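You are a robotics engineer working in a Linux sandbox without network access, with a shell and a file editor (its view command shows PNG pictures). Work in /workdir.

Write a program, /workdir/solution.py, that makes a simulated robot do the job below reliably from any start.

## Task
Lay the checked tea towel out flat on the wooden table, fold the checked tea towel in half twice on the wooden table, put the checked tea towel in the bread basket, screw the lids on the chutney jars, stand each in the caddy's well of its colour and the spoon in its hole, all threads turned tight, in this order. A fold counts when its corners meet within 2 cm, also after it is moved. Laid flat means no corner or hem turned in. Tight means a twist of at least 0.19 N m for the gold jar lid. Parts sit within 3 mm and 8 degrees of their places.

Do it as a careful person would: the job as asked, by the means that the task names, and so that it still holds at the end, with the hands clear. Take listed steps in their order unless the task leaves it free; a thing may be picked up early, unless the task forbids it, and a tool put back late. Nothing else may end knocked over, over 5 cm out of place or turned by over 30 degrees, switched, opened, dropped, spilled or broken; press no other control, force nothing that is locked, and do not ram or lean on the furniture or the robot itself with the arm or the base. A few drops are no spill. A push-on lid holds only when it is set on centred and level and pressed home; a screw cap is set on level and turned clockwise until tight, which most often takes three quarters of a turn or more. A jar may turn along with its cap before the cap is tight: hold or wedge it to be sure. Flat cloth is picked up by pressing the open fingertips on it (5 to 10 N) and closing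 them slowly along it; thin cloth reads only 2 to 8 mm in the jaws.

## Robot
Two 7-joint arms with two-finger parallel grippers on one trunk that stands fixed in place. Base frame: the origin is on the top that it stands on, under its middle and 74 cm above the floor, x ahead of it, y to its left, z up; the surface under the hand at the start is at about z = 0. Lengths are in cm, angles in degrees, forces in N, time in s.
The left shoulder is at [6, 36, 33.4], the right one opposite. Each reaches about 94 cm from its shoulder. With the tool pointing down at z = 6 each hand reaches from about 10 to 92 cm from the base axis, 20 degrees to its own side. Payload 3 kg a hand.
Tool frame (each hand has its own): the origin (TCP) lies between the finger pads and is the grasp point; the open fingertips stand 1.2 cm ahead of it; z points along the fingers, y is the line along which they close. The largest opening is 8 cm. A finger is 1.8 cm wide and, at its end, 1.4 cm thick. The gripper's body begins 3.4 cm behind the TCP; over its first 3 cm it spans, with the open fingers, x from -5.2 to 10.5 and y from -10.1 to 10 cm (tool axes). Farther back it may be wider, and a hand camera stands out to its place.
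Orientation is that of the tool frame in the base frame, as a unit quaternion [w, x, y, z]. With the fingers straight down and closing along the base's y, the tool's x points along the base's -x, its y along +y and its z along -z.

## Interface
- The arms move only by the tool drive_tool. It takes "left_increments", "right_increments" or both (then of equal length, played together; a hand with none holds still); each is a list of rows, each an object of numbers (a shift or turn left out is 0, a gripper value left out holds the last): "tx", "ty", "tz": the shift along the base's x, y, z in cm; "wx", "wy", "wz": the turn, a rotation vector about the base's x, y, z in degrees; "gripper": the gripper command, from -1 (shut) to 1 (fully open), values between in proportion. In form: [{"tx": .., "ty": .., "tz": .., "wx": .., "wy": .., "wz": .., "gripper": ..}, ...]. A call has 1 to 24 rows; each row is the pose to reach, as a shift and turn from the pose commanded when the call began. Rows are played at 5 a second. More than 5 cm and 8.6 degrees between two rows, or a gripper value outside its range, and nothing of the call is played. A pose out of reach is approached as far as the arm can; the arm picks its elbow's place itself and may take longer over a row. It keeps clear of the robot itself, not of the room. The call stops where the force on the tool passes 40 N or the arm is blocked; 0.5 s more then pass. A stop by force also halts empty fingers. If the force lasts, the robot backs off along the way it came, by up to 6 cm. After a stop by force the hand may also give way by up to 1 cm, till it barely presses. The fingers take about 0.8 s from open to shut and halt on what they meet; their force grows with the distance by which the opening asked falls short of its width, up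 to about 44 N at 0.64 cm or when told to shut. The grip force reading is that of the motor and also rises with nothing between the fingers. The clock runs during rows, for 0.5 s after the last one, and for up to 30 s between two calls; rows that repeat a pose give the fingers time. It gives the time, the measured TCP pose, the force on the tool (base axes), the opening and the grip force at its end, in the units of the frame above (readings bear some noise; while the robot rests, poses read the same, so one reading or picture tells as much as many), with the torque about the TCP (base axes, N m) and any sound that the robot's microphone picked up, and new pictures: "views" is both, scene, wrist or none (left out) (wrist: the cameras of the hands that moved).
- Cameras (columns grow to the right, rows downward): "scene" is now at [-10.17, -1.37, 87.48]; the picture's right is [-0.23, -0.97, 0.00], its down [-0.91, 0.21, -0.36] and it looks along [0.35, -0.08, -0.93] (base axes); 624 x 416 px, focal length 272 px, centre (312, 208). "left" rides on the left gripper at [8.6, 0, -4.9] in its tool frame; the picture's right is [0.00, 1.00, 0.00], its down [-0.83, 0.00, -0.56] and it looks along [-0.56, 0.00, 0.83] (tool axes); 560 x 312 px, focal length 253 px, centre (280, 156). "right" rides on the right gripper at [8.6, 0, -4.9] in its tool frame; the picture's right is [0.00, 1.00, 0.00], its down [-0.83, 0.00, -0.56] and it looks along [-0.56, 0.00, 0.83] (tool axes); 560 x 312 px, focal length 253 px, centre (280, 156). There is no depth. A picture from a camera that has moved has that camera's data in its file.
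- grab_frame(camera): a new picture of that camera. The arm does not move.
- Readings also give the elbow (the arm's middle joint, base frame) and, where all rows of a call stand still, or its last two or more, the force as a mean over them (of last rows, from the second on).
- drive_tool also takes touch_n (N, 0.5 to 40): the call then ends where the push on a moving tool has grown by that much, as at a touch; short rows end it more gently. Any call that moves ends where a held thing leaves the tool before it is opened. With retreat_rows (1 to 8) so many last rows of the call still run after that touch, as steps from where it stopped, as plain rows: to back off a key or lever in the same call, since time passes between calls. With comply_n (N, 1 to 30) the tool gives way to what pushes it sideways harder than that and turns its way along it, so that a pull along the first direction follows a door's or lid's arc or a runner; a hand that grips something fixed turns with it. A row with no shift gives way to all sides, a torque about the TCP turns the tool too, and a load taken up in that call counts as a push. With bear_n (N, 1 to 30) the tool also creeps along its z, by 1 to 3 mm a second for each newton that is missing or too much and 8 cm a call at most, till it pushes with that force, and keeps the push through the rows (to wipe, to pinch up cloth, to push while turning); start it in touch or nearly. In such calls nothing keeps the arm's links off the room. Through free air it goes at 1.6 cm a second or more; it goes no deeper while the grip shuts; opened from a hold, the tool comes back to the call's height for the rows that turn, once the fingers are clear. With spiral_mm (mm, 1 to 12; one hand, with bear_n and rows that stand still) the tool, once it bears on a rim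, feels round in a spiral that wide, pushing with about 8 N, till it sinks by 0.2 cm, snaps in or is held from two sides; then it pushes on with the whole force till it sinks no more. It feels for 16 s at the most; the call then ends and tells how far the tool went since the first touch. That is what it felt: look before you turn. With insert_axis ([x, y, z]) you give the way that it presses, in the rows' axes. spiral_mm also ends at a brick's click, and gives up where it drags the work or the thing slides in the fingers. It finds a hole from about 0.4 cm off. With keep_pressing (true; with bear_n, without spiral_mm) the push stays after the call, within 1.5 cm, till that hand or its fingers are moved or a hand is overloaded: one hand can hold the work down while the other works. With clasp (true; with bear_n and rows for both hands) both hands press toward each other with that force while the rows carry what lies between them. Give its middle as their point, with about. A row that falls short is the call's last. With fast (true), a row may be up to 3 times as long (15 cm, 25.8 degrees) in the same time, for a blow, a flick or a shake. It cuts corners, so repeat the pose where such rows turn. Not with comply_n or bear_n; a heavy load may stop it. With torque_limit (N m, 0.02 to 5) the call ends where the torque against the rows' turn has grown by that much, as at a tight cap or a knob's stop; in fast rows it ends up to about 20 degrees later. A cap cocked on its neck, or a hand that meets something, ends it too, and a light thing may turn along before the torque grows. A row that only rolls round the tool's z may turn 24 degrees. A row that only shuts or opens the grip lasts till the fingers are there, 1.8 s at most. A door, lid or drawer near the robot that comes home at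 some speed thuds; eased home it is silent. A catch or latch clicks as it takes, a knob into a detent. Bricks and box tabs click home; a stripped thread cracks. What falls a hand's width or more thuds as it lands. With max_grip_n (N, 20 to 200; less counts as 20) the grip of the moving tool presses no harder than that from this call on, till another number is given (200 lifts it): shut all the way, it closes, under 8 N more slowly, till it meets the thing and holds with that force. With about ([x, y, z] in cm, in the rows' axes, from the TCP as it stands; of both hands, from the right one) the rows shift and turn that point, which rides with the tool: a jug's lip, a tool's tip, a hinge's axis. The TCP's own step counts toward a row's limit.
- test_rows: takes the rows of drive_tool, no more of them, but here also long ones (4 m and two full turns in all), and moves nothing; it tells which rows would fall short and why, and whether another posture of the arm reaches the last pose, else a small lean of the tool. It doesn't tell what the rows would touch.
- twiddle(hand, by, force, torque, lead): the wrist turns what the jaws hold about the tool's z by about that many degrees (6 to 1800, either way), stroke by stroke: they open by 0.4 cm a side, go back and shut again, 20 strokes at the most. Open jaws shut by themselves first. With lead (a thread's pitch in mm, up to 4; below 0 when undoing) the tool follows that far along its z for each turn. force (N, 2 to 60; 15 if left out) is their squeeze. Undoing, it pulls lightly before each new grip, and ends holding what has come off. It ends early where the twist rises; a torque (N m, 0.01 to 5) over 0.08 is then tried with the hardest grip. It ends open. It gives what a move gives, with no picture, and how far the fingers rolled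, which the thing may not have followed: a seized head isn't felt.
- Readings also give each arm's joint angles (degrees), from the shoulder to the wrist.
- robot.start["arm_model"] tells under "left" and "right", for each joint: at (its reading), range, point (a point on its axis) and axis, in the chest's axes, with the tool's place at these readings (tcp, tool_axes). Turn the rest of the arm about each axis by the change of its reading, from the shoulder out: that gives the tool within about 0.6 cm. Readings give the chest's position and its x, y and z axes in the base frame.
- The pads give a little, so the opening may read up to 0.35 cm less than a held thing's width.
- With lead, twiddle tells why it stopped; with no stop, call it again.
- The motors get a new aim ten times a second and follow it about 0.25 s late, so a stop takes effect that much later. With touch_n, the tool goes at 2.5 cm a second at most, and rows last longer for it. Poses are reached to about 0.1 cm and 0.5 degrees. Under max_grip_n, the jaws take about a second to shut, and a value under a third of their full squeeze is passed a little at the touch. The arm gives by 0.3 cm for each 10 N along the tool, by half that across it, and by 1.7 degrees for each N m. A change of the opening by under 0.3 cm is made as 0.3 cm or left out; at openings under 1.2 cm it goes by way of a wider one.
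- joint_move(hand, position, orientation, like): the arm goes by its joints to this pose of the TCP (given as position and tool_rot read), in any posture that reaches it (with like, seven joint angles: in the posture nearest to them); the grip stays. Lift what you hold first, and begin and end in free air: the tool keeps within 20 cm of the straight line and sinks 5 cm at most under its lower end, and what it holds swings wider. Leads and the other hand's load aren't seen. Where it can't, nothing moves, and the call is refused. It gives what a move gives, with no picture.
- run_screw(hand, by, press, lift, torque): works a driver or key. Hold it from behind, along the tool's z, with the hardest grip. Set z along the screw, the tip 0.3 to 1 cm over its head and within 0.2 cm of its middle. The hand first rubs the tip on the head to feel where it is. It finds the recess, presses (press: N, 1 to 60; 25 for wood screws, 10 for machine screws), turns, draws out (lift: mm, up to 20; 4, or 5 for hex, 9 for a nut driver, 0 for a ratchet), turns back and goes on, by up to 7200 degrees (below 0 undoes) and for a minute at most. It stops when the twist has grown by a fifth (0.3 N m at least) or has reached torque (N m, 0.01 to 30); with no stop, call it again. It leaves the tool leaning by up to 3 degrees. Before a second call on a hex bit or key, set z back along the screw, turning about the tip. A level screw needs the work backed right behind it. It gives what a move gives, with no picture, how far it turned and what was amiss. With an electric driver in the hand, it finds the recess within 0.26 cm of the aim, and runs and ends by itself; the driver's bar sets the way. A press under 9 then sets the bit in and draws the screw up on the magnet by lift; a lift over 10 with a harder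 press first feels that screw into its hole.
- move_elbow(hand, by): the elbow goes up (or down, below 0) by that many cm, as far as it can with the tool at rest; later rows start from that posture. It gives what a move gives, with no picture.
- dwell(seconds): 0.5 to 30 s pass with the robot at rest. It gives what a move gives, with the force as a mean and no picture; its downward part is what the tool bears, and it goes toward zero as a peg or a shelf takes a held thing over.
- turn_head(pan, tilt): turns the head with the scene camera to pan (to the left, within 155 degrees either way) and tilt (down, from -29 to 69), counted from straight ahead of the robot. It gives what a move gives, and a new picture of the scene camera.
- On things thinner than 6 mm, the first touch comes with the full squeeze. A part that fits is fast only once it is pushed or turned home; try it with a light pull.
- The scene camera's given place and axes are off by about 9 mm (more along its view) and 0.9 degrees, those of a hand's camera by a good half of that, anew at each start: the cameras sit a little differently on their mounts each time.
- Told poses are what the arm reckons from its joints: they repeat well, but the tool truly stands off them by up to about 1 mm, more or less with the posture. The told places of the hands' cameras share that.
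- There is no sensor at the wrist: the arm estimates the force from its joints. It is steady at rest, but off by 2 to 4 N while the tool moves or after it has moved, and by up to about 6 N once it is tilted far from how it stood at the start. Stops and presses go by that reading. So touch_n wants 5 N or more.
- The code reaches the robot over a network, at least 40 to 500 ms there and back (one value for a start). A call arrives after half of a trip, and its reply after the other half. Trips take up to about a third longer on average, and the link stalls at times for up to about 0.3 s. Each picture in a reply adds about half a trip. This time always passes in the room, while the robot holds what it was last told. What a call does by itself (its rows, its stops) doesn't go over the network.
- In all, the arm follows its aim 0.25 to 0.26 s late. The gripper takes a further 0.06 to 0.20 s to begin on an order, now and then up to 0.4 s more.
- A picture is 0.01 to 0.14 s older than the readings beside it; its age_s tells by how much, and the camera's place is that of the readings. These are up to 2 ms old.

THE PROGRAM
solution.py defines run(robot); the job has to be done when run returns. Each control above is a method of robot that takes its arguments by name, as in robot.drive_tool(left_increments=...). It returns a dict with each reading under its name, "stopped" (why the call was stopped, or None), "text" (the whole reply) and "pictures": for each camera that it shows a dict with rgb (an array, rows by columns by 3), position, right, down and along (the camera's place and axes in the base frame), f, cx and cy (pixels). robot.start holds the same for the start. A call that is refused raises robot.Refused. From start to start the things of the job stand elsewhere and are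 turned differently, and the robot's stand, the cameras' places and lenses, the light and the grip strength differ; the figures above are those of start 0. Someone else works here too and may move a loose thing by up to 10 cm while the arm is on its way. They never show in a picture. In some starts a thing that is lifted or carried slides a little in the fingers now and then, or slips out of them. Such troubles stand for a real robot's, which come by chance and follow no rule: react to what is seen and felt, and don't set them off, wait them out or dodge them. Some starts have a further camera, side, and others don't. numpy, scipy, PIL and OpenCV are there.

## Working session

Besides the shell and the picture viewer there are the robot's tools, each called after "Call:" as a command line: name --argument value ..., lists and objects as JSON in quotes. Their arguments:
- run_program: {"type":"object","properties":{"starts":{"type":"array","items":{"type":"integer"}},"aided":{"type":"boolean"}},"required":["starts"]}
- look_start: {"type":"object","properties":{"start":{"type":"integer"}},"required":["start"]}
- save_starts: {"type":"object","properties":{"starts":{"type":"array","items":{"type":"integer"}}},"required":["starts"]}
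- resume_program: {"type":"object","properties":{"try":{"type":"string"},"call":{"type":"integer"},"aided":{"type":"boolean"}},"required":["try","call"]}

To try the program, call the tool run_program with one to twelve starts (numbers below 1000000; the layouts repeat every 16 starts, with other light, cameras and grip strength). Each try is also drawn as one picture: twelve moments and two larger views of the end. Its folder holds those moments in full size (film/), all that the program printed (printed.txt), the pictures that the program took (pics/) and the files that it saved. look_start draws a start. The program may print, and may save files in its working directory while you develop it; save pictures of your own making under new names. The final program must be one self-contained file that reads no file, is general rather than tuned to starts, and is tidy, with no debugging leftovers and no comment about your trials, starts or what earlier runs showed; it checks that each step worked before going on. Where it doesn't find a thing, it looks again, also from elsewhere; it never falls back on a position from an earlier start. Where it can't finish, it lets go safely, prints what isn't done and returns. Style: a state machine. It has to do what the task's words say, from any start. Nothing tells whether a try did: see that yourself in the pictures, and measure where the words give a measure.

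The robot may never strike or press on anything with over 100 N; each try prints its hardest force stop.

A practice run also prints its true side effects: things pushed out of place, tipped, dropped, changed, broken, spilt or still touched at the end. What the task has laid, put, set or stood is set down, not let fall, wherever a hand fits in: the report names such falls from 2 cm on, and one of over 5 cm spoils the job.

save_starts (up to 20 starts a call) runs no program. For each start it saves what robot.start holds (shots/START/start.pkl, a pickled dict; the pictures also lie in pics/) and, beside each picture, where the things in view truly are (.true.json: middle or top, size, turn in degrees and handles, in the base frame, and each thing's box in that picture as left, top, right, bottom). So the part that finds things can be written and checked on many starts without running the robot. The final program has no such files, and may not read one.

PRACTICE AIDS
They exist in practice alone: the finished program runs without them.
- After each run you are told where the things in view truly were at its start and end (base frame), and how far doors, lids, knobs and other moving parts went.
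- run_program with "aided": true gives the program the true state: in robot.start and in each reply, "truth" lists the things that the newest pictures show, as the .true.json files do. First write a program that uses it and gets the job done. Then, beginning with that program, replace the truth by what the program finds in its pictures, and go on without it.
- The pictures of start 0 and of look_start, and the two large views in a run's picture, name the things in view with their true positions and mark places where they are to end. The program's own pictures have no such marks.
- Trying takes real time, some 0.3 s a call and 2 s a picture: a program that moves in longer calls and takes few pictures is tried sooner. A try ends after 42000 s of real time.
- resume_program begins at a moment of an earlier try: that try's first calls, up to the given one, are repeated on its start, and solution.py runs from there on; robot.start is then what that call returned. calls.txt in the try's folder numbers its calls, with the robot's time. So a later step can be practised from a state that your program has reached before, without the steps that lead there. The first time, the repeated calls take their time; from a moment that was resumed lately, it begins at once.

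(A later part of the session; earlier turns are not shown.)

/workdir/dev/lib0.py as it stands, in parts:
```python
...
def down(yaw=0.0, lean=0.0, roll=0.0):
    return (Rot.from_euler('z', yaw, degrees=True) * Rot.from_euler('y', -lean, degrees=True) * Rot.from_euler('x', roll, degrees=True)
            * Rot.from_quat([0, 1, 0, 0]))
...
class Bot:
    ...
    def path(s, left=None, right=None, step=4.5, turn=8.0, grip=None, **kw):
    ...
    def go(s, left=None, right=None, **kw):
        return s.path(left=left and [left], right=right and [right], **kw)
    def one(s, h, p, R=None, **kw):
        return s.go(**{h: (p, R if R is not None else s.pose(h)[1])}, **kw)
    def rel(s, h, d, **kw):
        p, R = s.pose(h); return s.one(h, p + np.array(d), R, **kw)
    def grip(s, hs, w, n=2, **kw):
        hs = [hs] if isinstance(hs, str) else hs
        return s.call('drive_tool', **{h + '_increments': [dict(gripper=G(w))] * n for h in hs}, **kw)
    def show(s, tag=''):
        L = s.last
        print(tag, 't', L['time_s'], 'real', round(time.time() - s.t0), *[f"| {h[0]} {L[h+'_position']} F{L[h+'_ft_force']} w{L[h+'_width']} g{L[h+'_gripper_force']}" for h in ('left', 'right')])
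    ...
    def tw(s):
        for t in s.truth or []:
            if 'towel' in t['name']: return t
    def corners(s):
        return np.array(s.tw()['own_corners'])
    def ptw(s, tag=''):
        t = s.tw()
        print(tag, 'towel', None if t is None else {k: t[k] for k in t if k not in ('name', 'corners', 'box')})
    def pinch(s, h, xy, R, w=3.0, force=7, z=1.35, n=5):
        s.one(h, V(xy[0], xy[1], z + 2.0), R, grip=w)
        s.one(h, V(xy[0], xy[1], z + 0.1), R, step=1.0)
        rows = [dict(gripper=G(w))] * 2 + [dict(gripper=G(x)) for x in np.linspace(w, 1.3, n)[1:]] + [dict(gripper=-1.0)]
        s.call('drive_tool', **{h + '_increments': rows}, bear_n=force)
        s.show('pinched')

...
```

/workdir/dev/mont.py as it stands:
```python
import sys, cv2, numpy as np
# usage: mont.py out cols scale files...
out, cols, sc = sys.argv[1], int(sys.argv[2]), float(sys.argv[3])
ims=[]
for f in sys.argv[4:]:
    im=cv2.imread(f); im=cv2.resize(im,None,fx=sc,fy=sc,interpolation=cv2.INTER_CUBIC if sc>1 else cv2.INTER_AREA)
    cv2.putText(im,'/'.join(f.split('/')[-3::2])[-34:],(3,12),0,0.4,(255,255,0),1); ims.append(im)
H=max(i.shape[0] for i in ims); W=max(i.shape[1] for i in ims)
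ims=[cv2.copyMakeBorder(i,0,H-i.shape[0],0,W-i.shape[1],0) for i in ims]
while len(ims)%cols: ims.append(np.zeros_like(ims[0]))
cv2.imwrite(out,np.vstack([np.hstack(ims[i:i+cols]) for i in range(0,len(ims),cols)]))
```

Call:
run_program --starts '[0,1,2,3,4,5]' --aided true

```text
start 0: the program ran to its end; ended at 65 s after 23 calls; force stops 0; side effects: none; picture: runs/007_start0/film.png
truly, at the start (base frame, cm): checked tea towel middle [22.6, -24.2, 1.8], its own corners [[19.6, -16.6, 0.1], [14.1, -22.2, 2.0], [29.0, -35.4, 0.3], [36.9, -20.6, 0.1]], 31% lying open; wooden table top [36.9, -26.2, 0.0], turned -90.0 degrees; wooden caddy middle [22.1, 2.3, 1.2], turned -101.0 degrees; cilantro chutney jar middle [30.8, 18.6, 3.0], turned -85.0 degrees; tomato chutney jar middle [23.0, 18.0, 3.0], turned -85.0 degrees; chutney spoon middle [19.4, 14.4, 6.3], turned -85.0 degrees; gold jar lid middle [15.2, 17.3, 1.1], turned -85.0 degrees; gold jar lid middle [7.4, 16.6, 1.1], turned -85.0 degrees; bread basket middle [20.7, -56.4, 2.0], turned -77.0 degrees; leaflet middle [64.6, -24.0, 13.3], turned -90.0 degrees
truly, at the end (base frame, cm): checked tea towel middle [35.1, -9.6, 1.5], its own corners [[35.2, -2.9, 0.1], [46.1, -19.7, 0.1], [29.9, -4.4, 0.4], [49.4, -3.8, 0.1]], 31% lying open; wooden table top [36.9, -26.2, 0.0], turned -90.0 degrees; bread basket top [20.7, -56.4, 0.5], turned -77.0 degrees; wooden caddy middle [22.1, 2.3, 1.2], turned -101.0 degrees; cilantro chutney jar middle [30.8, 18.6, 3.0], turned -85.0 degrees; tomato chutney jar middle [23.0, 18.0, 3.0], turned -85.0 degrees; chutney spoon middle [19.4, 14.4, 6.3], turned -85.0 degrees; gold jar lid middle [15.2, 17.3, 1.1], turned -85.0 degrees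; gold jar lid middle [7.4, 16.6, 1.1], turned -85.0 degrees; leaflet middle [64.6, -24.0, 13.3], turned -90.0 degrees; narrow dish middle [19.1, 17.6, 1.3], turned -85.0 degrees
pinched t 10.1 real 36 | l [35.28, -22.48, 1.41] F[0.8, -1.2, 8.0] w0.19 g43.5 | r [41.97, -56.0, 29.99] F[-0.9, 0.4, 1.3] w8.0 g0.0
 t 17.9 real 80 | l [41.95, 10.16, 17.64] F[-0.7, -1.5, 0.7] w0.19 g43.6 | r [41.99, -55.99, 29.99] F[-1.0, -0.4, 0.1] w8.0 g0.2
trail towel {'centre': [42.2, -7.6, 3.9], 'top_z': 17.7, 'own_corners': [[36.4, -5.8, 0.1], [44.7, -28.2, 0.1], [38.6, 5.3, 0.1], [43.5, 10.3, 15.6]], 'lies_open': 0.34}
pinched t 33.6 real 120 | l [41.95, 10.08, 17.66] F[-0.6, -0.9, 0.8] w0.19 g43.6 | r [44.51, -25.7, 1.48] F[-0.5, -0.3, 2.9] w0.0 g34.3
 t 38.1 real 133 | l [32.97, 2.99, 10.02] F[0.2, -1.3, 0.9] w0.19 g43.7 | r [36.0, -38.96, 4.77] F[1.9, -2.2, 0.5] w0.0 g33.8
diag towel {'centre': [42.5, -6.7, 1.8], 'top_z': 9.9, 'own_corners': [[36.3, -4.3, 0.1], [46.0, -27.0, 0.1], [46.5, 10.3, 0.1], [33.5, 3.2, 7.6]], 'lies_open': 0.39}
laid towel {'centre': [42.5, -6.8, 1.7], 'top_z': 9.8, 'own_corners': [[36.3, -4.3, 0.1], [46.0, -27.0, 0.1], [46.5, 10.3, 0.1], [33.5, 3.3, 7.6]], 'lies_open': 0.39}
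SHORT right 1.88 [-9.1, 32.7, 42.8, 140.5, -56.9, 25.4, 83.0]
pinched t 50.5 real 202 | l [32.99, 3.01, 9.98] F[-0.5, -0.9, -0.6] w0.19 g43.9 | r [38.68, -5.31, 2.49] F[0.7, 0.9, 2.1] w0.0 g32.7
 t 54.2 real 228 | l [29.99, -6.05, 36.03] F[0.7, -0.2, -0.8] w0.19 g44.0 | r [30.02, -39.04, 36.02] F[-0.5, 0.5, 0.2] w0.0 g32.8
edge towel {'centre': [32.9, -9.2, 11.7], 'top_z': 35.4, 'own_corners': [[33.7, -2.8, 0.1], [46.5, -19.8, 0.1], [36.0, -3.2, 7.6], [29.8, -4.6, 34.1]], 'lies_open': 0.21}
 t 59.6 real 269 | l [48.96, -5.99, 3.96] F[-1.1, -0.9, 0.8] w0.19 g43.8 | r [49.11, -40.03, 4.03] F[-0.8, 0.2, 0.8] w0.0 g32.5
down towel {'centre': [35.2, -9.5, 1.7], 'top_z': 6.9, 'own_corners': [[35.2, -2.9, 0.1], [46.1, -19.7, 0.1], [29.9, -4.4, 0.4], [49.4, -4.5, 2.2]], 'lies_open': 0.31}
 t 64.6 real 281 | l [42.07, 10.06, 30.07] F[-0.1, -1.2, 1.5] w2.98 g0.0 | r [43.97, -23.95, 31.96] F[-1.5, 0.0, 0.1] w3.01 g0.0
flat towel {'centre': [35.1, -9.6, 1.5], 'top_z': 6.2, 'own_corners': [[35.2, -2.9, 0.1], [46.1, -19.7, 0.1], [29.9, -4.4, 0.4], [49.4, -3.8, 0.1]], 'lies_open': 0.31}

start 1: the program ran to its end; ended at 65 s after 23 calls; force stops 0; side effects: none; picture: runs/007_start1/film.png
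truly, at the start (base frame, cm): checked tea towel middle [22.6, -24.2, 1.8], its own corners [[19.6, -16.6, 0.1], [14.1, -22.2, 2.0], [29.0, -35.4, 0.3], [36.9, -20.6, 0.1]], 31% lying open; wooden table top [36.9, -26.2, 0.0], turned -90.0 degrees; wooden caddy middle [23.9, 1.7, 1.2], turned -74.0 degrees; cilantro chutney jar middle [30.9, 18.0, 3.0], turned -93.0 degrees; tomato chutney jar middle [23.2, 18.5, 3.0], turned -93.0 degrees; chutney spoon middle [19.1, 15.5, 6.3], turned -93.0 degrees; gold jar lid middle [15.4, 18.9, 1.1], turned -93.0 degrees; gold jar lid middle [7.6, 19.4, 1.1], turned -93.0 degrees; leaflet middle [63.5, -19.4, 13.3], turned -84.0 degrees; bread basket middle [16.4, -58.5, 2.0], turned -92.0 degrees
truly, at the end (base frame, cm): checked tea towel middle [40.9, -39.5, 1.3], its own corners [[30.2, -33.5, 0.1], [27.2, -39.8, 1.0], [35.6, -39.3, 0.1], [34.2, -33.2, 0.3]], 28% lying open; wooden table top [36.9, -26.2, 0.0], turned -90.0 degrees; wooden caddy middle [23.9, 1.7, 1.2], turned -74.0 degrees; cilantro chutney jar middle [30.9, 18.0, 3.0], turned -93.0 degrees; tomato chutney jar middle [23.2, 18.5, 3.0], turned -93.0 degrees; chutney spoon middle [19.1, 15.5, 6.3], turned -93.0 degrees; gold jar lid middle [15.4, 18.9, 1.1], turned -93.0 degrees; gold jar lid middle [7.6, 19.4, 1.1], turned -93.0 degrees; leaflet middle [63.5, -19.4, 13.3], turned -84.0 degrees; narrow dish middle [19.3, 18.7, 1.3], turned -93.0 degrees
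pinched t 13.2 real 60 | l [35.41, -22.41, 1.41] F[0.7, -0.3, 6.7] w0.28 g4.9 | r [41.95, -56.01, 30.0] F[-0.3, 0.6, 2.1] w8.0 g0.0
 t 20.4 real 91 | l [41.93, 10.09, 17.59] F[-0.1, 0.4, 1.0] w0.28 g5.1 | r [41.96, -56.02, 29.98] F[0.3, 0.7, 1.7] w8.0 g0.1
trail towel {'centre': [41.0, -5.6, 3.7], 'top_z': 17.5, 'own_corners': [[37.9, -2.6, 0.1], [42.5, -29.5, 0.1], [39.4, 0.0, 2.5], [42.4, 10.4, 15.3]], 'lies_open': 0.49}
pinched t 33.7 real 124 | l [41.93, 10.04, 17.61] F[0.5, 0.3, -0.2] w0.28 g4.8 | r [42.43, -26.96, 1.4] F[-2.3, -2.7, 7.3] w0.08 g0.0
 t 37.9 real 136 | l [32.99, 2.99, 9.97] F[1.7, 0.2, 1.1] w0.28 g4.8 | r [35.95, -38.99, 4.98] F[-1.3, -0.1, 0.8] w0.08 g0.0
diag towel {'centre': [40.9, -6.0, 1.7], 'top_z': 9.7, 'own_corners': [[38.5, -2.0, 0.1], [43.1, -28.0, 0.1], [45.6, 7.0, 1.4], [32.6, 2.3, 7.7]], 'lies_open': 0.43}
laid towel {'centre': [40.9, -6.0, 1.7], 'top_z': 9.7, 'own_corners': [[38.5, -2.0, 0.1], [43.1, -28.0, 0.1], [45.6, 7.0, 1.4], [32.6, 2.3, 7.7]], 'lies_open': 0.43}
pinched t 53.6 real 232 | l [33.01, 3.01, 9.99] F[-0.1, 1.3, 0.0] w0.28 g5.2 | r [39.85, -4.15, 1.6] F[-0.3, -1.6, 6.8] w0.32 g4.6
STOP stopped in row 9 (left hand): the held thing left the tool; the commanded pose is now the measured one
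 t 56.0 real 252 | l [33.91, -3.18, 23.4] F[0.0, 2.0, -0.6] w0.0 g27.3 | r [38.21, -27.09, 22.23] F[-0.5, 0.6, 1.4] w0.2 g34.9
edge towel {'centre': [39.1, -27.8, 9.8], 'top_z': 22.3, 'own_corners': [[37.5, -19.5, 2.0], [46.0, -29.7, 0.1], [42.7, -24.1, 0.9], [35.1, -26.7, 3.3]], 'lies_open': 0.14}
 t 61.1 real 294 | l [49.06, -5.97, 3.97] F[0.5, 0.5, 0.3] w0.0 g27.7 | r [48.97, -40.05, 3.96] F[-0.7, 0.1, 1.0] w0.2 g34.7
down towel {'centre': [40.9, -39.7, 1.3], 'top_z': 4.7, 'own_corners': [[30.3, -33.5, 0.1], [27.2, -39.8, 1.0], [35.6, -39.3, 0.1], [34.4, -33.2, 0.5]], 'lies_open': 0.28}
 t 65.0 real 307 | l [42.01, 10.06, 30.02] F[0.4, 1.4, -0.2] w3.0 g0.0 | r [44.0, -23.94, 32.06] F[0.7, -0.7, 1.9] w3.0 g0.0
flat towel {'centre': [40.9, -39.5, 1.3], 'top_z': 4.1, 'own_corners': [[30.2, -33.5, 0.1], [27.2, -39.8, 1.0], [35.6, -39.3, 0.1], [34.2, -33.2, 0.3]], 'lies_open': 0.28}

start 2: the program ran to its end; ended at 56 s after 23 calls; force stops 1, the hardest at 51 N; side effects: none; picture: runs/007_start2/film.png
truly, at the start (base frame, cm): checked tea towel middle [22.6, -24.2, 1.8], its own corners [[19.6, -16.6, 0.1], [14.1, -22.2, 2.0], [29.0, -35.4, 0.3], [36.9, -20.6, 0.1]], 31% lying open; wooden table top [36.9, -26.2, 0.0], turned -90.0 degrees; bread basket top [21.6, -57.0, 0.5], turned -86.0 degrees; wooden caddy middle [20.5, 4.9, 1.2], turned -80.0 degrees; cilantro chutney jar middle [31.1, 20.7, 3.0], turned -82.0 degrees; tomato chutney jar middle [23.4, 19.6, 3.0], turned -82.0 degrees; chutney spoon middle [19.9, 15.9, 6.3], turned -82.0 degrees; gold jar lid middle [15.6, 18.5, 1.1], turned -82.0 degrees; gold jar lid middle [7.9, 17.4, 1.1], turned -82.0 degrees; leaflet middle [62.4, -21.5, 13.3], turned -91.0 degrees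; bread basket middle [21.6, -57.0, 2.0], turned -86.0 degrees
truly, at the end (base frame, cm): checked tea towel middle [29.7, -7.2, 1.2], its own corners [[25.7, -1.9, 1.3], [28.4, -1.9, 0.1], [32.4, -9.6, 0.1], [48.4, -4.8, 1.1]], 29% lying open; wooden table top [36.9, -26.2, 0.0], turned -90.0 degrees; bread basket top [21.5, -57.1, 0.5], turned -86.0 degrees; wooden caddy middle [20.5, 4.9, 1.2], turned -80.0 degrees; cilantro chutney jar middle [31.1, 20.7, 3.0], turned -82.0 degrees; tomato chutney jar middle [23.4, 19.6, 3.0], turned -82.0 degrees; chutney spoon middle [19.9, 15.9, 6.3], turned -82.0 degrees; gold jar lid middle [15.6, 18.5, 1.1], turned -82.0 degrees; gold jar lid middle [7.9, 17.4, 1.1], turned -82.0 degrees; leaflet middle [62.4, -21.5, 13.3], turned -91.0 degrees; narrow dish middle [19.5, 19.1, 1.3], turned -82.0 degrees
pinched t 12.4 real 62 | l [35.37, -22.51, 1.35] F[-0.4, -1.2, 6.8] w0.26 g7.7 | r [41.97, -56.02, 29.97] F[0.3, -2.3, 0.5] w8.0 g0.1
 t 19.7 real 93 | l [41.88, 10.2, 17.48] F[-1.7, -3.6, -0.7] w0.26 g7.9 | r [41.97, -56.02, 29.97] F[0.6, -1.5, 0.4] w8.0 g0.2
trail towel {'centre': [41.5, -4.9, 3.2], 'top_z': 17.7, 'own_corners': [[42.1, -5.9, 0.1], [43.4, -28.9, 0.1], [38.2, 2.7, 0.4], [42.3, 10.4, 15.4]], 'lies_open': 0.52}
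pinched t 29.1 real 115 | l [41.89, 10.17, 17.52] F[-0.5, -1.5, -2.2] w0.26 g7.3 | r [43.32, -26.23, 1.51] F[1.3, -0.8, 0.9] w0.0 g34.7
 t 33.3 real 127 | l [32.99, 2.98, 10.02] F[-0.3, -0.7, 0.4] w0.26 g7.8 | r [36.15, -39.03, 5.28] F[2.8, 4.1, 17.2] w0.0 g34.9
diag towel {'centre': [41.0, -5.0, 1.6], 'top_z': 10.0, 'own_corners': [[43.0, -5.5, 0.1], [42.7, -27.1, 0.1], [44.7, 7.4, 0.4], [32.6, 2.2, 7.9]], 'lies_open': 0.46}
laid towel {'centre': [41.0, -5.0, 1.6], 'top_z': 10.0, 'own_corners': [[43.0, -5.5, 0.1], [42.7, -27.1, 0.1], [44.7, 7.4, 0.3], [32.7, 2.2, 7.9]], 'lies_open': 0.47}
pinched t 44.8 real 176 | l [33.01, 2.98, 10.02] F[-0.7, -1.5, -1.4] w0.26 g7.6 | r [40.51, -4.85, 1.44] F[-0.3, -3.4, 7.4] w0.2 g44.5
STOP stopped in row 14 (right hand): the held thing left the tool; the commanded pose is now the measured one
 t 48.0 real 206 | l [30.16, -5.88, 35.38] F[0.3, -0.3, -0.7] w0.2 g45.1 | r [30.5, -38.55, 35.28] F[1.5, -1.5, -0.7] w0.0 g34.6
edge towel {'centre': [25.6, -0.5, 13.0], 'top_z': 35.9, 'own_corners': [[27.0, 1.8, 2.0], [28.5, -2.0, 0.2], [41.4, 10.0, 13.7], [28.3, -5.0, 33.6]], 'lies_open': 0.19}
 t 52.0 real 231 | l [49.0, -5.97, 3.94] F[-0.5, -1.8, 0.2] w0.2 g44.4 | r [48.91, -39.97, 3.9] F[-1.0, -1.0, 1.9] w0.0 g34.9
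down towel {'centre': [29.8, -7.1, 1.3], 'top_z': 4.3, 'own_corners': [[25.7, -1.9, 1.4], [28.4, -1.9, 0.1], [32.4, -9.7, 0.1], [47.9, -5.2, 1.6]], 'lies_open': 0.29}
 t 55.7 real 242 | l [41.97, 10.04, 30.1] F[0.1, -3.0, -0.4] w2.99 g0.1 | r [43.96, -24.03, 31.97] F[-0.6, -1.8, 0.5] w3.0 g0.1
flat towel {'centre': [29.7, -7.2, 1.2], 'top_z': 4.3, 'own_corners': [[25.7, -1.9, 1.3], [28.4, -1.9, 0.1], [32.4, -9.6, 0.1], [48.4, -4.8, 1.1]], 'lies_open': 0.29}

start 3: the program ran to its end; ended at 57 s after 24 calls; force stops 3, the hardest at 160 N; side effects: none; picture: runs/007_start3/film.png
truly, at the start (base frame, cm): checked tea towel middle [22.6, -24.2, 1.8], its own corners [[19.6, -16.6, 0.1], [14.1, -22.2, 2.0], [29.0, -35.4, 0.3], [36.9, -20.6, 0.1]], 31% lying open; wooden table top [36.9, -26.2, 0.0], turned -90.0 degrees; wooden caddy middle [20.5, 2.7, 1.2], turned -87.0 degrees; cilantro chutney jar middle [31.0, 18.0, 3.0], turned -86.0 degrees; tomato chutney jar middle [23.2, 17.5, 3.0], turned -86.0 degrees; chutney spoon middle [19.5, 14.1, 6.3], turned -86.0 degrees; gold jar lid middle [15.4, 17.0, 1.1], turned -86.0 degrees; gold jar lid middle [7.7, 16.5, 1.1], turned -86.0 degrees; leaflet middle [65.6, -25.3, 13.3], turned -88.0 degrees; bread basket middle [21.6, -57.3, 2.0], turned -91.0 degrees
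truly, at the end (base frame, cm): checked tea towel middle [42.5, -33.0, 1.2], its own corners [[23.2, -24.9, 0.2], [33.6, -39.7, 1.9], [44.0, -25.0, 0.4], [52.7, -25.0, 0.4]], 45% lying open; wooden table top [36.9, -26.2, 0.0], turned -90.0 degrees; bread basket top [21.6, -57.3, 0.5], turned -91.0 degrees; wooden caddy middle [20.5, 2.7, 1.2], turned -87.0 degrees; cilantro chutney jar middle [31.0, 18.0, 3.0], turned -86.0 degrees; tomato chutney jar middle [23.2, 17.5, 3.0], turned -86.0 degrees; chutney spoon middle [19.5, 14.1, 6.3], turned -86.0 degrees; gold jar lid middle [15.4, 17.0, 1.1], turned -86.0 degrees; gold jar lid middle [7.7, 16.5, 1.1], turned -86.0 degrees; leaflet middle [65.6, -25.3, 13.3], turned -88.0 degrees; narrow dish middle [19.3, 17.3, 1.3], turned -86.0 degrees

 t 16.3 real 85 | l [41.95, 10.13, 17.74] F[-0.8, -1.2, -0.9] w0.22 g40.9 | r [42.01, -56.03, 30.0] F[0.7, 0.5, -1.3] w8.01 g0.0
trail towel {'centre': [42.3, -5.6, 3.6], 'top_z': 17.8, 'own_corners': [[33.8, -2.0, 0.1], [44.2, -29.9, 0.1], [42.1, -0.5, 0.4], [42.3, 10.3, 15.6]], 'lies_open': 0.52}
pinched t 27.1 real 114 | l [41.93, 10.03, 17.79] F[-1.4, -1.7, -1.2] w0.22 g40.5 | r [44.06, -27.3, 1.44] F[-0.4, 0.6, 0.2] w0.22 g41.3
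STOP stopped in row 18 (right hand): the force on the tool passed its limit at 160 N (the readings are from after the stop); the commanded pose is now the 
 t 31.6 real 129 | l [33.33, 3.06, 10.31] F[-0.9, -0.7, 0.1] w0.22 g40.7 | r [36.23, -38.99, 5.62] F[0.9, 2.2, -0.4] w0.22 g41.2
diag towel {'centre': [37.6, -17.3, 2.3], 'top_z': 10.2, 'own_corners': [[42.0, -23.3, 0.1], [36.3, -38.3, 3.3], [50.1, -11.6, 0.5], [33.0, 2.3, 8.2]], 'lies_open': 0.57}
laid towel {'centre': [37.7, -17.3, 2.2], 'top_z': 10.2, 'own_corners': [[42.0, -23.3, 0.1], [37.3, -39.2, 0.1], [50.1, -11.6, 0.5], [33.0, 2.3, 8.2]], 'lies_open': 0.57}
pinched t 43.5 real 177 | l [33.33, 3.03, 10.32] F[-1.2, -1.0, 0.0] w0.22 g41.5 | r [40.47, -21.18, 1.42] F[-6.7, -2.9, 31.4] w0.14 g41.1
STOP stopped in row 1 (right hand): the force on the tool passed its limit at 53 N (the readings are from after the stop); the commanded pose is now the me
 t 44.3 real 188 | l [33.33, 3.03, 10.33] F[-1.4, -0.7, 0.4] w0.22 g41.1 | r [40.41, -21.24, 1.54] F[0.4, 0.2, 0.1] w0.14 g40.8
edge towel {'centre': [37.5, -17.4, 2.2], 'top_z': 10.2, 'own_corners': [[42.1, -22.7, 0.1], [37.4, -38.5, 0.1], [50.0, -11.7, 0.3], [33.0, 2.2, 8.2]], 'lies_open': 0.55}
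SHORT left 1.11 [36.4, 36.4, 8.3, 113.9, -8.8, 29.4, 50.4]
SHORT right 0.91 [-29.7, 21.3, 19.8, 147.4, -26.4, 14.1, 14.4]
 t 51.5 real 242 | l [48.85, -7.02, 4.42] F[-3.2, -24.7, -1.1] w0.22 g40.6 | r [48.99, -39.1, 3.88] F[0.8, 24.0, -1.0] w0.17 g41.0
down towel {'centre': [42.0, -29.1, 1.5], 'top_z': 4.3, 'own_corners': [[22.7, -25.3, 0.2], [32.7, -39.2, 1.1], [40.6, -24.8, 0.3], [48.6, -6.7, 2.1]], 'lies_open': 0.52}
SHORT left 2.12 [19.5, 0.2, 8.5, 122.4, 12.2, 85.8, 24.0]
SHORT right 1.7 [-27.5, -9.2, 38.7, 126.2, 8.5, 90.9, 7.3]
 t 57.0 real 269 | l [42.25, 11.96, 29.23] F[0.2, -1.1, 1.2] w3.02 g0.0 | r [43.99, -25.7, 31.94] F[-0.4, -0.5, -1.2] w2.94 g0.2
flat towel {'centre': [42.5, -33.0, 1.2], 'top_z': 6.4, 'own_corners': [[23.2, -24.9, 0.2], [33.6, -39.7, 1.9], [44.0, -25.0, 0.4], [52.7, -25.0, 0.4]], 'lies_open': 0.45}

start 4: the program ran to its end; ended at 66 s after 23 calls; force stops 1, the hardest at 41 N; side effects: none; picture: runs/007_start4/film.png
truly, at the start (base frame, cm): checked tea towel middle [22.6, -24.2, 1.8], its own corners [[19.6, -16.6, 0.1], [14.1, -22.2, 2.0], [29.0, -35.4, 0.3], [36.9, -20.6, 0.1]], 31% lying open; wooden table top [36.9, -26.2, 0.0], turned -90.0 degrees; bread basket top [20.5, -56.4, 0.5], turned -84.0 degrees; wooden caddy middle [23.6, 2.9, 1.2], turned -89.0 degrees; cilantro chutney jar middle [30.8, 17.1, 3.0], turned -97.0 degrees; tomato chutney jar middle [23.0, 18.1, 3.0], turned -97.0 degrees; chutney spoon middle [18.8, 15.4, 6.3], turned -97.0 degrees; gold jar lid middle [15.3, 19.1, 1.1], turned -97.0 degrees; gold jar lid middle [7.6, 20.1, 1.1], turned -97.0 degrees; leaflet middle [64.7, -18.5, 13.3], turned -90.0 degrees; bread basket middle [20.5, -56.4, 2.0], turned -84.0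 degrees
truly, at the end (base frame, cm): checked tea towel middle [34.3, -9.7, 1.3], its own corners [[32.6, -3.6, 0.1], [40.3, -17.5, 0.1], [33.7, -7.2, 0.4], [49.8, -4.5, 0.8]], 31% lying open; wooden table top [36.9, -26.2, 0.0], turned -90.0 degrees; bread basket top [20.5, -56.4, 0.5], turned -84.0 degrees; wooden caddy middle [23.6, 2.9, 1.2], turned -89.0 degrees; cilantro chutney jar middle [30.8, 17.1, 3.0], turned -97.0 degrees; tomato chutney jar middle [23.0, 18.1, 3.0], turned -97.0 degrees; chutney spoon middle [18.8, 15.4, 6.3], turned -97.0 degrees; gold jar lid middle [15.3, 19.1, 1.1], turned -97.0 degrees; gold jar lid middle [7.6, 20.1, 1.1], turned -97.0 degrees; leaflet middle [64.7, -18.5, 13.3], turned -90.0 degrees; narrow dish middle [19.2, 18.6, 1.3], turned -97.0 degrees
pinched t 13.9 real 57 | l [35.29, -22.53, 1.36] F[0.8, 1.0, 7.2] w0.27 g5.0 | r [42.02, -56.01, 30.01] F[1.2, 1.2, 0.3] w7.99 g0.1
 t 21.5 real 92 | l [41.97, 10.18, 17.69] F[-1.3, -0.2, 2.6] w0.27 g4.9 | r [42.02, -56.0, 30.0] F[0.7, 1.4, 1.1] w7.99 g0.1
trail towel {'centre': [42.2, -7.5, 3.7], 'top_z': 17.8, 'own_corners': [[35.1, -5.9, 0.1], [43.8, -27.0, 0.1], [41.9, 0.1, 0.4], [43.6, 10.3, 15.8]], 'lies_open': 0.43}
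pinched t 36.0 real 125 | l [41.98, 10.14, 17.73] F[-1.0, -0.6, 1.0] w0.27 g5.7 | r [43.78, -24.45, 1.5] F[0.1, -0.3, 6.9] w0.11 g1.3
 t 40.6 real 136 | l [32.91, 3.04, 9.98] F[0.1, 1.3, 0.9] w0.27 g5.1 | r [35.91, -38.98, 4.75] F[-1.9, 0.5, 0.9] w0.1 g0.1
diag towel {'centre': [42.1, -6.6, 1.5], 'top_z': 9.9, 'own_corners': [[35.3, -3.6, 0.1], [44.4, -24.3, 0.1], [47.6, 9.8, 0.4], [33.5, 3.4, 7.8]], 'lies_open': 0.45}
laid towel {'centre': [42.1, -6.6, 1.4], 'top_z': 9.9, 'own_corners': [[35.3, -3.6, 0.1], [44.4, -24.3, 0.1], [47.5, 9.9, 0.4], [33.5, 3.4, 7.8]], 'lies_open': 0.45}
STOP stopped in row 2 (right hand): the force on the tool passed its limit at 41 N (the readings are from after the stop); the commanded pose is now the me
SHORT right 2.91 [9.5, 23.5, 27.4, 145.2, -34.8, 15.0, 68.6]
pinched t 53.1 real 202 | l [32.94, 3.99, 8.98] F[1.0, 8.2, -2.5] w0.27 g4.6 | r [37.95, -4.85, 4.28] F[-1.0, -6.9, 4.2] w3.0 g0.0
 t 56.7 real 224 | l [29.9, -6.28, 36.19] F[1.2, 2.0, -1.3] w0.27 g5.3 | r [29.87, -38.8, 35.93] F[0.4, 2.6, -1.8] w0.0 g30.6
edge towel {'centre': [32.5, -9.9, 11.9], 'top_z': 35.7, 'own_corners': [[32.4, -3.5, 0.1], [40.8, -17.5, 0.1], [38.8, -10.3, 8.9], [29.8, -4.9, 34.3]], 'lies_open': 0.18}
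 t 61.4 real 255 | l [49.05, -6.02, 3.94] F[0.2, 1.2, 1.2] w0.27 g5.3 | r [49.0, -40.02, 3.98] F[0.2, 0.9, 0.0] w0.0 g30.3
down towel {'centre': [34.4, -9.7, 1.4], 'top_z': 5.0, 'own_corners': [[32.6, -3.6, 0.1], [40.3, -17.5, 0.1], [33.8, -7.2, 0.4], [49.3, -4.7, 2.1]], 'lies_open': 0.31}
 t 65.7 real 271 | l [42.0, 10.0, 30.0] F[1.6, -0.4, -0.7] w2.95 g0.0 | r [44.03, -24.02, 32.01] F[1.8, 1.5, 0.0] w3.0 g0.1
flat towel {'centre': [34.3, -9.7, 1.3], 'top_z': 4.8, 'own_corners': [[32.6, -3.6, 0.1], [40.3, -17.5, 0.1], [33.7, -7.2, 0.4], [49.8, -4.5, 0.8]], 'lies_open': 0.31}

start 5: the program ran to its end; ended at 61 s after 24 calls; force stops 0; side effects: none; picture: runs/007_start5/film.png
truly, at the start (base frame, cm): checked tea towel middle [22.6, -24.2, 1.8], its own corners [[19.6, -16.6, 0.1], [14.1, -22.2, 2.0], [29.0, -35.4, 0.3], [36.9, -20.6, 0.1]], 31% lying open; wooden table top [36.9, -26.2, 0.0], turned -90.0 degrees; wooden caddy middle [19.7, 2.0, 1.2], turned -118.0 degrees; cilantro chutney jar middle [31.1, 17.5, 3.0], turned -90.0 degrees; tomato chutney jar middle [23.3, 17.5, 3.0], turned -90.0 degrees; chutney spoon middle [19.4, 14.3, 6.3], turned -90.0 degrees; gold jar lid middle [15.5, 17.5, 1.1], turned -90.0 degrees; gold jar lid middle [7.7, 17.5, 1.1], turned -90.0 degrees; leaflet middle [63.0, -19.5, 13.3], turned -85.0 degrees; bread basket middle [17.9, -57.8, 2.0], turned -83.0 degrees
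truly, at the end (base frame, cm): checked tea towel middle [39.3, -39.9, 2.0], its own corners [[28.0, -36.5, 0.1], [27.5, -44.4, 0.1], [35.1, -37.3, 0.2], [38.2, -34.3, 1.0]], 23% lying open; wooden table top [36.9, -26.2, 0.0], turned -90.0 degrees; bread basket top [17.9, -57.8, 0.5], turned -83.0 degrees; wooden caddy middle [19.7, 2.0, 1.2], turned -118.0 degrees; cilantro chutney jar middle [31.1, 17.5, 3.0], turned -90.0 degrees; tomato chutney jar middle [23.3, 17.5, 3.0], turned -90.0 degrees; chutney spoon middle [19.4, 14.3, 6.3], turned -90.0 degrees; gold jar lid middle [15.5, 17.5, 1.1], turned -90.0 degrees; gold jar lid middle [7.7, 17.5, 1.1], turned -90.0 degrees; leaflet middle [63.0, -19.5, 13.3], turned -85.0 degrees; narrow dish middle [19.4, 17.5, 1.3], turned -90.0 degrees
pinched t 13.3 real 55 | l [35.29, -22.48, 1.42] F[-0.8, 0.7, 7.2] w0.25 g9.2 | r [41.95, -56.0, 29.98] F[0.7, 1.6, -0.2] w8.0 g0.1
 t 20.4 real 91 | l [41.88, 10.21, 17.52] F[2.1, 0.0, -1.8] w0.25 g8.2 | r [41.97, -56.03, 29.96] F[1.5, 0.6, -0.6] w8.0 g0.1
trail towel {'centre': [41.6, -7.6, 3.7], 'top_z': 17.6, 'own_corners': [[40.0, -5.4, 0.1], [42.2, -29.5, 0.1], [41.8, 0.2, 0.4], [43.5, 10.4, 15.6]], 'lies_open': 0.43}
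pinched t 30.1 real 114 | l [41.89, 10.17, 17.56] F[2.1, -0.5, -1.2] w0.25 g8.4 | r [42.16, -26.96, 1.5] F[-0.2, -2.0, 1.1] w0.09 g0.1
 t 34.3 real 126 | l [33.03, 3.04, 9.99] F[1.8, -2.1, 0.2] w0.25 g8.7 | r [35.97, -38.98, 4.77] F[1.3, 0.4, -0.7] w0.09 g0.0
diag towel {'centre': [41.6, -6.6, 1.7], 'top_z': 9.8, 'own_corners': [[40.9, -2.7, 0.1], [42.7, -26.1, 0.1], [46.8, 8.1, 0.1], [33.6, 3.4, 7.7]], 'lies_open': 0.4}
laid towel {'centre': [41.6, -6.6, 1.7], 'top_z': 9.8, 'own_corners': [[40.9, -2.7, 0.1], [42.7, -26.1, 0.1], [46.8, 8.1, 0.1], [33.6, 3.3, 7.7]], 'lies_open': 0.4}
pinched t 49.1 real 200 | l [33.07, 2.98, 9.95] F[3.3, -2.1, -1.4] w0.25 g8.8 | r [41.44, -5.08, 1.72] F[-0.5, -0.7, 7.2] w0.4 g7.6
STOP stopped in row 6 (left hand): the held thing left the tool; the commanded pose is now the measured one
 t 50.7 real 215 | l [33.6, -0.85, 18.32] F[0.3, 0.5, -1.2] w0.0 g33.5 | r [39.5, -19.12, 14.36] F[0.4, 0.1, -0.9] w0.22 g42.7
edge towel {'centre': [40.1, -16.4, 4.8], 'top_z': 15.1, 'own_corners': [[41.2, -5.1, 0.1], [42.9, -27.8, 0.1], [41.2, -4.9, 0.1], [32.4, -16.0, 4.2]], 'lies_open': 0.24}
 t 57.1 real 264 | l [49.0, -5.96, 4.04] F[0.1, -1.2, -0.7] w0.0 g33.0 | r [48.98, -39.98, 3.99] F[0.2, -0.5, 0.4] w0.22 g42.8
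down towel {'centre': [39.3, -39.9, 2.0], 'top_z': 6.2, 'own_corners': [[27.9, -36.5, 0.1], [27.4, -44.3, 0.1], [35.1, -37.3, 0.2], [38.5, -34.5, 1.1]], 'lies_open': 0.23}
 t 60.8 real 287 | l [42.02, 9.99, 30.03] F[0.8, -0.1, -0.4] w3.01 g0.0 | r [43.97, -23.96, 32.03] F[0.6, -0.9, 2.3] w3.04 g0.1
flat towel {'centre': [39.3, -39.9, 2.0], 'top_z': 6.2, 'own_corners': [[28.0, -36.5, 0.1], [27.5, -44.4, 0.1], [35.1, -37.3, 0.2], [38.2, -34.3, 1.0]], 'lies_open': 0.23}
```

```bash
cd /workdir
cat >> dev/lib0.py <<'E'

import builtins
_LOG = open('log.txt', 'a')
def print(*a, **k):
    builtins.print(*a, file=_LOG, flush=True)
LAY = [57.15,62.87,55.11,51.78,57.44,59.44,58.53,60.0,63.22,59.13,59.93,55.21,48.28,55.18,54.31,60.63]
def layout(robot):
    return int(np.argmin([abs(x - robot.start['left_position'][0]) for x in LAY]))
def yawfor(n, ref):
    a = math.degrees(math.atan2(n[1], n[0]))
    return (a - ref + 90) % 180 - 90 + ref
def unit(v):
    v = np.array(v, float); return v / np.linalg.norm(v)
E
cat > dev/t4.py <<'E'
def flatten(b):
    b.go(left=([38,-5,30],down(0)), right=([42,-56,30],down(0)))
    b.one('left',[35.3,-22.4,10],down(-45),grip=3)
    b.pinch('left',[35.3,-22.4],down(-45))
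    H=down(-55,40)
    b.path(left=[([33,-22,25],down(-55,20)),([38,-27,53],H),([42,-30,48],H),([42,-15,36],H),([42,10,18],down(-90))],step=4,grip=0); b.show()
    b.one('right',[44,-28,25],down(0,-30),views='wrist'); b.ptw('trail')
    c=b.corners(); t=c[1]; d=unit(np.array(b.tw()['centre'])[:2]-t[:2]); p=t[:2]+2.8*d
    R=down(yawfor(d,90))
    b.one('right',[p[0],p[1],12],R,grip=3)
    b.pinch('right',p,R)
    R=down(90); H=down(-90)
    b.path(left=[([44,5,30],H),([44,5,24],H),([38,5,14],H),([36,5,10],H)],right=[([44,-37,30],R),([44,-37,24],R),([39,-37,12],R),([37,-36,3],R)],step=3.5,grip=0); b.show(); b.ptw('diag')
    b.grip('right',3)
    b.path(right=[([38,-37,12],R),([47,-22,27],down(0,-30))],views='wrist'); b.ptw('laid')
    c=b.corners(); t=c[0]; d=unit(unit(c[1]-t)[:2]+unit(c[3]-t)[:2]); p=t[:2]+2.8*d
    R=down(yawfor(d,0))
    b.one('right',[p[0],p[1],12],R,grip=3)
    b.pinch('right',p,R)
    R=down(0,-20); H=down(-45)
    b.path(left=[([36,-2,25],H),([32,-6,37],H)],right=[([38,-30,25],R),([32,-39,37],R)],step=4,grip=0,views='scene'); b.show(); b.ptw('edge')
    b.path(left=[([22,-6,34],H),([22,-6,28],H),([47,-6,3],down(0))],right=[([22,-39.5,34],R),([22,-39.5,28],R),([47,-39.5,3],down(0))],step=3,views='scene'); b.show(); b.ptw('down')
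    b.grip(['left','right'],3)
    b.path(left=[([47,-6,12],down(0)),([42,15,30],down(0,-30))],right=[([47,-39.5,12],down(0)),([44,-24,32],down(0,-30))],views='both'); b.show(); b.ptw('flat')
def run(robot):
    flatten(Bot(robot))
E
cat dev/lib0.py dev/t4.py > solution.py
```

```text
(no output)
```

Call:
run_program --starts '[0,1,3,4]' --aided true

```text
start 0: the program ran to its end; ended at 67 s after 23 calls; force stops 4, the hardest at 71 N; side effects: none; picture: runs/008_start0/film.png
truly, at the start (base frame, cm): checked tea towel middle [22.6, -24.2, 1.8], its own corners [[19.6, -16.6, 0.1], [14.1, -22.2, 2.0], [29.0, -35.4, 0.3], [36.9, -20.6, 0.1]], 31% lying open; wooden table top [36.9, -26.2, 0.0], turned -90.0 degrees; wooden caddy middle [22.1, 2.3, 1.2], turned -101.0 degrees; cilantro chutney jar middle [30.8, 18.6, 3.0], turned -85.0 degrees; tomato chutney jar middle [23.0, 18.0, 3.0], turned -85.0 degrees; chutney spoon middle [19.4, 14.4, 6.3], turned -85.0 degrees; gold jar lid middle [15.2, 17.3, 1.1], turned -85.0 degrees; gold jar lid middle [7.4, 16.6, 1.1], turned -85.0 degrees; bread basket middle [20.7, -56.4, 2.0], turned -77.0 degrees; leaflet middle [64.6, -24.0, 13.3], turned -90.0 degrees
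truly, at the end (base frame, cm): checked tea towel middle [33.0, -9.7, 1.7], its own corners [[33.0, -0.4, 1.3], [43.1, -20.5, 0.1], [23.8, -2.2, 2.4], [48.7, -3.7, 0.1]], 30% lying open; wooden table top [36.9, -26.2, 0.0], turned -90.0 degrees; bread basket top [20.7, -56.4, 0.5], turned -77.0 degrees; wooden caddy middle [22.1, 2.3, 1.2], turned -101.0 degrees; cilantro chutney jar middle [30.8, 18.6, 3.0], turned -85.0 degrees; tomato chutney jar middle [23.0, 18.0, 3.0], turned -85.0 degrees; chutney spoon middle [19.4, 14.4, 6.3], turned -85.0 degrees; gold jar lid middle [15.2, 17.3, 1.1], turned -85.0 degrees; gold jar lid middle [7.4, 16.6, 1.1], turned -85.0 degrees; leaflet middle [64.6, -24.0, 13.3], turned -90.0 degrees; narrow dish middle [19.1, 17.6, 1.3], turned -85.0 degrees

start 1: the program ran to its end; ended at 63 s after 23 calls; force stops 0; side effects: none; picture: runs/008_start1/film.png
truly, at the start (base frame, cm): checked tea towel middle [22.6, -24.2, 1.8], its own corners [[19.6, -16.6, 0.1], [14.1, -22.2, 2.0], [29.0, -35.4, 0.3], [36.9, -20.6, 0.1]], 31% lying open; wooden table top [36.9, -26.2, 0.0], turned -90.0 degrees; wooden caddy middle [23.9, 1.7, 1.2], turned -74.0 degrees; cilantro chutney jar middle [30.9, 18.0, 3.0], turned -93.0 degrees; tomato chutney jar middle [23.2, 18.5, 3.0], turned -93.0 degrees; chutney spoon middle [19.1, 15.5, 6.3], turned -93.0 degrees; gold jar lid middle [15.4, 18.9, 1.1], turned -93.0 degrees; gold jar lid middle [7.6, 19.4, 1.1], turned -93.0 degrees; leaflet middle [63.5, -19.4, 13.3], turned -84.0 degrees; bread basket middle [16.4, -58.5, 2.0], turned -92.0 degrees
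truly, at the end (base frame, cm): checked tea towel middle [24.2, -8.6, 2.0], its own corners [[28.5, 1.9, 2.2], [40.9, -14.0, 0.1], [20.7, -16.5, 0.1], [15.6, -19.5, 2.0]], 30% lying open; wooden table top [36.9, -26.2, 0.0], turned -90.0 degrees; wooden caddy middle [23.9, 1.7, 1.2], turned -74.0 degrees; cilantro chutney jar middle [30.9, 18.0, 3.0], turned -93.0 degrees; tomato chutney jar middle [23.2, 18.5, 3.0], turned -93.0 degrees; chutney spoon middle [19.1, 15.5, 6.3], turned -93.0 degrees; gold jar lid middle [15.4, 18.9, 1.1], turned -93.0 degrees; gold jar lid middle [7.6, 19.4, 1.1], turned -93.0 degrees; leaflet middle [63.5, -19.4, 13.3], turned -84.0 degrees; narrow dish middle [19.3, 18.7, 1.3], turned -93.0 degrees

start 3: the program ran to its end; ended at 56 s after 23 calls; force stops 1, the hardest at 66 N; side effects: none; picture: runs/008_start3/film.png
truly, at the start (base frame, cm): checked tea towel middle [22.6, -24.2, 1.8], its own corners [[19.6, -16.6, 0.1], [14.1, -22.2, 2.0], [29.0, -35.4, 0.3], [36.9, -20.6, 0.1]], 31% lying open; wooden table top [36.9, -26.2, 0.0], turned -90.0 degrees; wooden caddy middle [20.5, 2.7, 1.2], turned -87.0 degrees; cilantro chutney jar middle [31.0, 18.0, 3.0], turned -86.0 degrees; tomato chutney jar middle [23.2, 17.5, 3.0], turned -86.0 degrees; chutney spoon middle [19.5, 14.1, 6.3], turned -86.0 degrees; gold jar lid middle [15.4, 17.0, 1.1], turned -86.0 degrees; gold jar lid middle [7.7, 16.5, 1.1], turned -86.0 degrees; leaflet middle [65.6, -25.3, 13.3], turned -88.0 degrees; bread basket middle [21.6, -57.3, 2.0], turned -91.0 degrees
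truly, at the end (base frame, cm): checked tea towel middle [32.8, -8.5, 1.2], its own corners [[33.4, 0.3, 0.1], [42.7, -18.3, 0.1], [24.4, -6.9, 2.2], [46.9, -4.5, 0.9]], 30% lying open; wooden table top [36.9, -26.2, 0.0], turned -90.0 degrees; bread basket top [21.6, -57.3, 0.5], turned -91.0 degrees; wooden caddy middle [20.5, 2.7, 1.2], turned -87.0 degrees; cilantro chutney jar middle [31.0, 18.0, 3.0], turned -86.0 degrees; tomato chutney jar middle [23.2, 17.5, 3.0], turned -86.0 degrees; chutney spoon middle [19.5, 14.1, 6.3], turned -86.0 degrees; gold jar lid middle [15.4, 17.0, 1.1], turned -86.0 degrees; gold jar lid middle [7.7, 16.5, 1.1], turned -86.0 degrees; leaflet middle [65.6, -25.3, 13.3], turned -88.0 degrees; narrow dish middle [19.3, 17.3, 1.3], turned -86.0 degrees

start 4: the program ran to its end; ended at 72 s after 23 calls; force stops 1, the hardest at 40 N; side effects: none; picture: runs/008_start4/film.png
truly, at the start (base frame, cm): checked tea towel middle [22.6, -24.2, 1.8], its own corners [[19.6, -16.6, 0.1], [14.1, -22.2, 2.0], [29.0, -35.4, 0.3], [36.9, -20.6, 0.1]], 31% lying open; wooden table top [36.9, -26.2, 0.0], turned -90.0 degrees; bread basket top [20.5, -56.4, 0.5], turned -84.0 degrees; wooden caddy middle [23.6, 2.9, 1.2], turned -89.0 degrees; cilantro chutney jar middle [30.8, 17.1, 3.0], turned -97.0 degrees; tomato chutney jar middle [23.0, 18.1, 3.0], turned -97.0 degrees; chutney spoon middle [18.8, 15.4, 6.3], turned -97.0 degrees; gold jar lid middle [15.3, 19.1, 1.1], turned -97.0 degrees; gold jar lid middle [7.6, 20.1, 1.1], turned -97.0 degrees; leaflet middle [64.7, -18.5, 13.3], turned -90.0 degrees; bread basket middle [20.5, -56.4, 2.0], turned -84.0 degrees
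truly, at the end (base frame, cm): checked tea towel middle [32.8, -10.1, 1.1], its own corners [[31.9, -0.4, 0.1], [44.5, -19.1, 0.1], [25.3, -5.1, 2.4], [46.9, -3.8, 0.4]], 33% lying open; wooden table top [36.9, -26.2, 0.0], turned -90.0 degrees; bread basket top [20.5, -56.4, 0.5], turned -84.0 degrees; wooden caddy middle [23.6, 2.9, 1.2], turned -89.0 degrees; cilantro chutney jar middle [30.8, 17.1, 3.0], turned -97.0 degrees; tomato chutney jar middle [23.0, 18.1, 3.0], turned -97.0 degrees; chutney spoon middle [18.8, 15.4, 6.3], turned -97.0 degrees; gold jar lid middle [15.3, 19.1, 1.1], turned -97.0 degrees; gold jar lid middle [7.6, 20.1, 1.1], turned -97.0 degrees; leaflet middle [64.7, -18.5, 13.3], turned -90.0 degrees; narrow dish middle [19.2, 18.6, 1.3], turned -97.0 degrees
```

```bash
cd /workdir; for s in 0 1 3 4; do echo == $s; grep -E 'pinched|trail|STOP|SHORT' runs/008_start$s/log.txt | head -5| cut -c1-190; done; python3 dev/mont.py pics/m.png 4 0.7 $(for s in 0 1 3 4; do ls runs/008_start$s/pics/*right.png | grep -v 000_| head -n 1; done) $(for s in 0 1 3 4; do ls runs/008_start$s/pics/*right.png | grep -v 000_| head -n 2 | tail -n 1; done)
```

```text
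== 0
pinched t 14.1 real 52 | l [35.27, -22.52, 1.42] F[0.3, -1.0, 8.6] w0.26 g6.4 | r [42.0, -56.0, 30.01] F[-0.4, -0.4, -0.9] w8.0 g0.1
trail towel {'centre': [42.0, -7.0, 3.8], 'top_z': 17.5, 'own_corners': [[36.5, -5.2, 0.1], [43.5, -30.2, 0.1], [39.7, -0.7, 0.1], [43.4, 9.4, 15.9]], 'lies_open': 0.38}
pinched t 34.6 real 105 | l [41.93, 10.12, 17.63] F[0.0, -1.4, -0.5] w0.26 g5.2 | r [43.31, -27.57, 1.42] F[0.5, -0.9, 4.0] w1.12 g0.0
STOP stopped in row 9 (left hand): the force on the tool passed its limit at 71 N (the readings are from after the stop) (hand on the other arm); the comma
STOP stopped in row 3 (right hand): the force on the tool passed its limit at 49 N (the readings are from after the stop) (hand on the other arm); the comm
== 1
pinched t 13.2 real 50 | l [35.41, -22.41, 1.41] F[0.7, -0.3, 6.7] w0.28 g4.9 | r [41.95, -56.01, 30.0] F[-0.3, 0.6, 2.1] w8.0 g0.0
trail towel {'centre': [41.7, -4.4, 3.8], 'top_z': 17.3, 'own_corners': [[38.5, -0.3, 0.1], [40.8, -23.6, 0.1], [42.0, 0.3, 3.1], [42.5, 10.4, 15.4]], 'lies_open': 0.43}
pinched t 34.7 real 107 | l [41.89, 10.05, 17.64] F[-0.6, -0.6, -0.1] w0.28 g4.8 | r [40.9, -20.88, 1.39] F[-2.0, -0.4, 6.7] w0.13 g0.0
SHORT right 10.82 [-15.8, 8.4, 51.5, 135.4, -2.1, 50.4, 8.4]
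SHORT right 17.06 [-15.8, 8.4, 51.5, 135.3, -2.1, 50.3, 8.4]
== 3
pinched t 8.8 real 30 | l [35.24, -22.47, 1.4] F[-3.6, -0.9, 9.2] w0.2 g40.7 | r [41.97, -56.01, 30.0] F[1.3, 0.3, -0.9] w8.01 g0.1
trail towel {'centre': [41.8, -6.9, 4.0], 'top_z': 17.5, 'own_corners': [[38.9, -4.1, 0.1], [43.6, -26.8, 0.1], [40.9, 4.4, 0.5], [43.4, 9.6, 15.9]], 'lies_open': 0.35}
pinched t 27.7 real 90 | l [41.95, 10.09, 17.67] F[-1.2, -0.4, -1.3] w0.17 g41.5 | r [43.35, -23.98, 1.43] F[0.7, -0.5, 0.5] w1.65 g0.1
SHORT right 7.86 [5.8, 5.3, 30.9, 138.8, 0.3, 45.9, -5.1]
SHORT right 14.7 [5.8, 5.2, 30.9, 138.8, 0.4, 45.9, -5.2]
== 4
pinched t 14.3 real 59 | l [35.32, -22.48, 1.37] F[1.4, -0.7, 7.1] w0.28 g4.0 | r [41.98, -55.99, 29.94] F[1.2, 1.6, 0.3] w7.99 g0.0
trail towel {'centre': [41.9, -7.2, 4.1], 'top_z': 17.6, 'own_corners': [[34.0, -5.7, 0.1], [44.1, -27.9, 0.1], [41.2, 4.4, 0.3], [43.1, 9.6, 15.5]], 'lies_open': 0.35}
pinched t 38.5 real 113 | l [41.93, 10.12, 17.73] F[1.3, 0.8, -0.5] w0.18 g39.1 | r [43.83, -25.07, 1.49] F[-1.1, 0.4, 16.2] w0.01 g1.3
SHORT right 5.62 [-10.3, 3.4, 52.2, 148.0, 7.7, 30.7, 58.7]
STOP stopped in row 2 (right hand): the force on the tool passed its limit at 40 N (the readings are from after the stop) (hand on the other arm); the comm
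```

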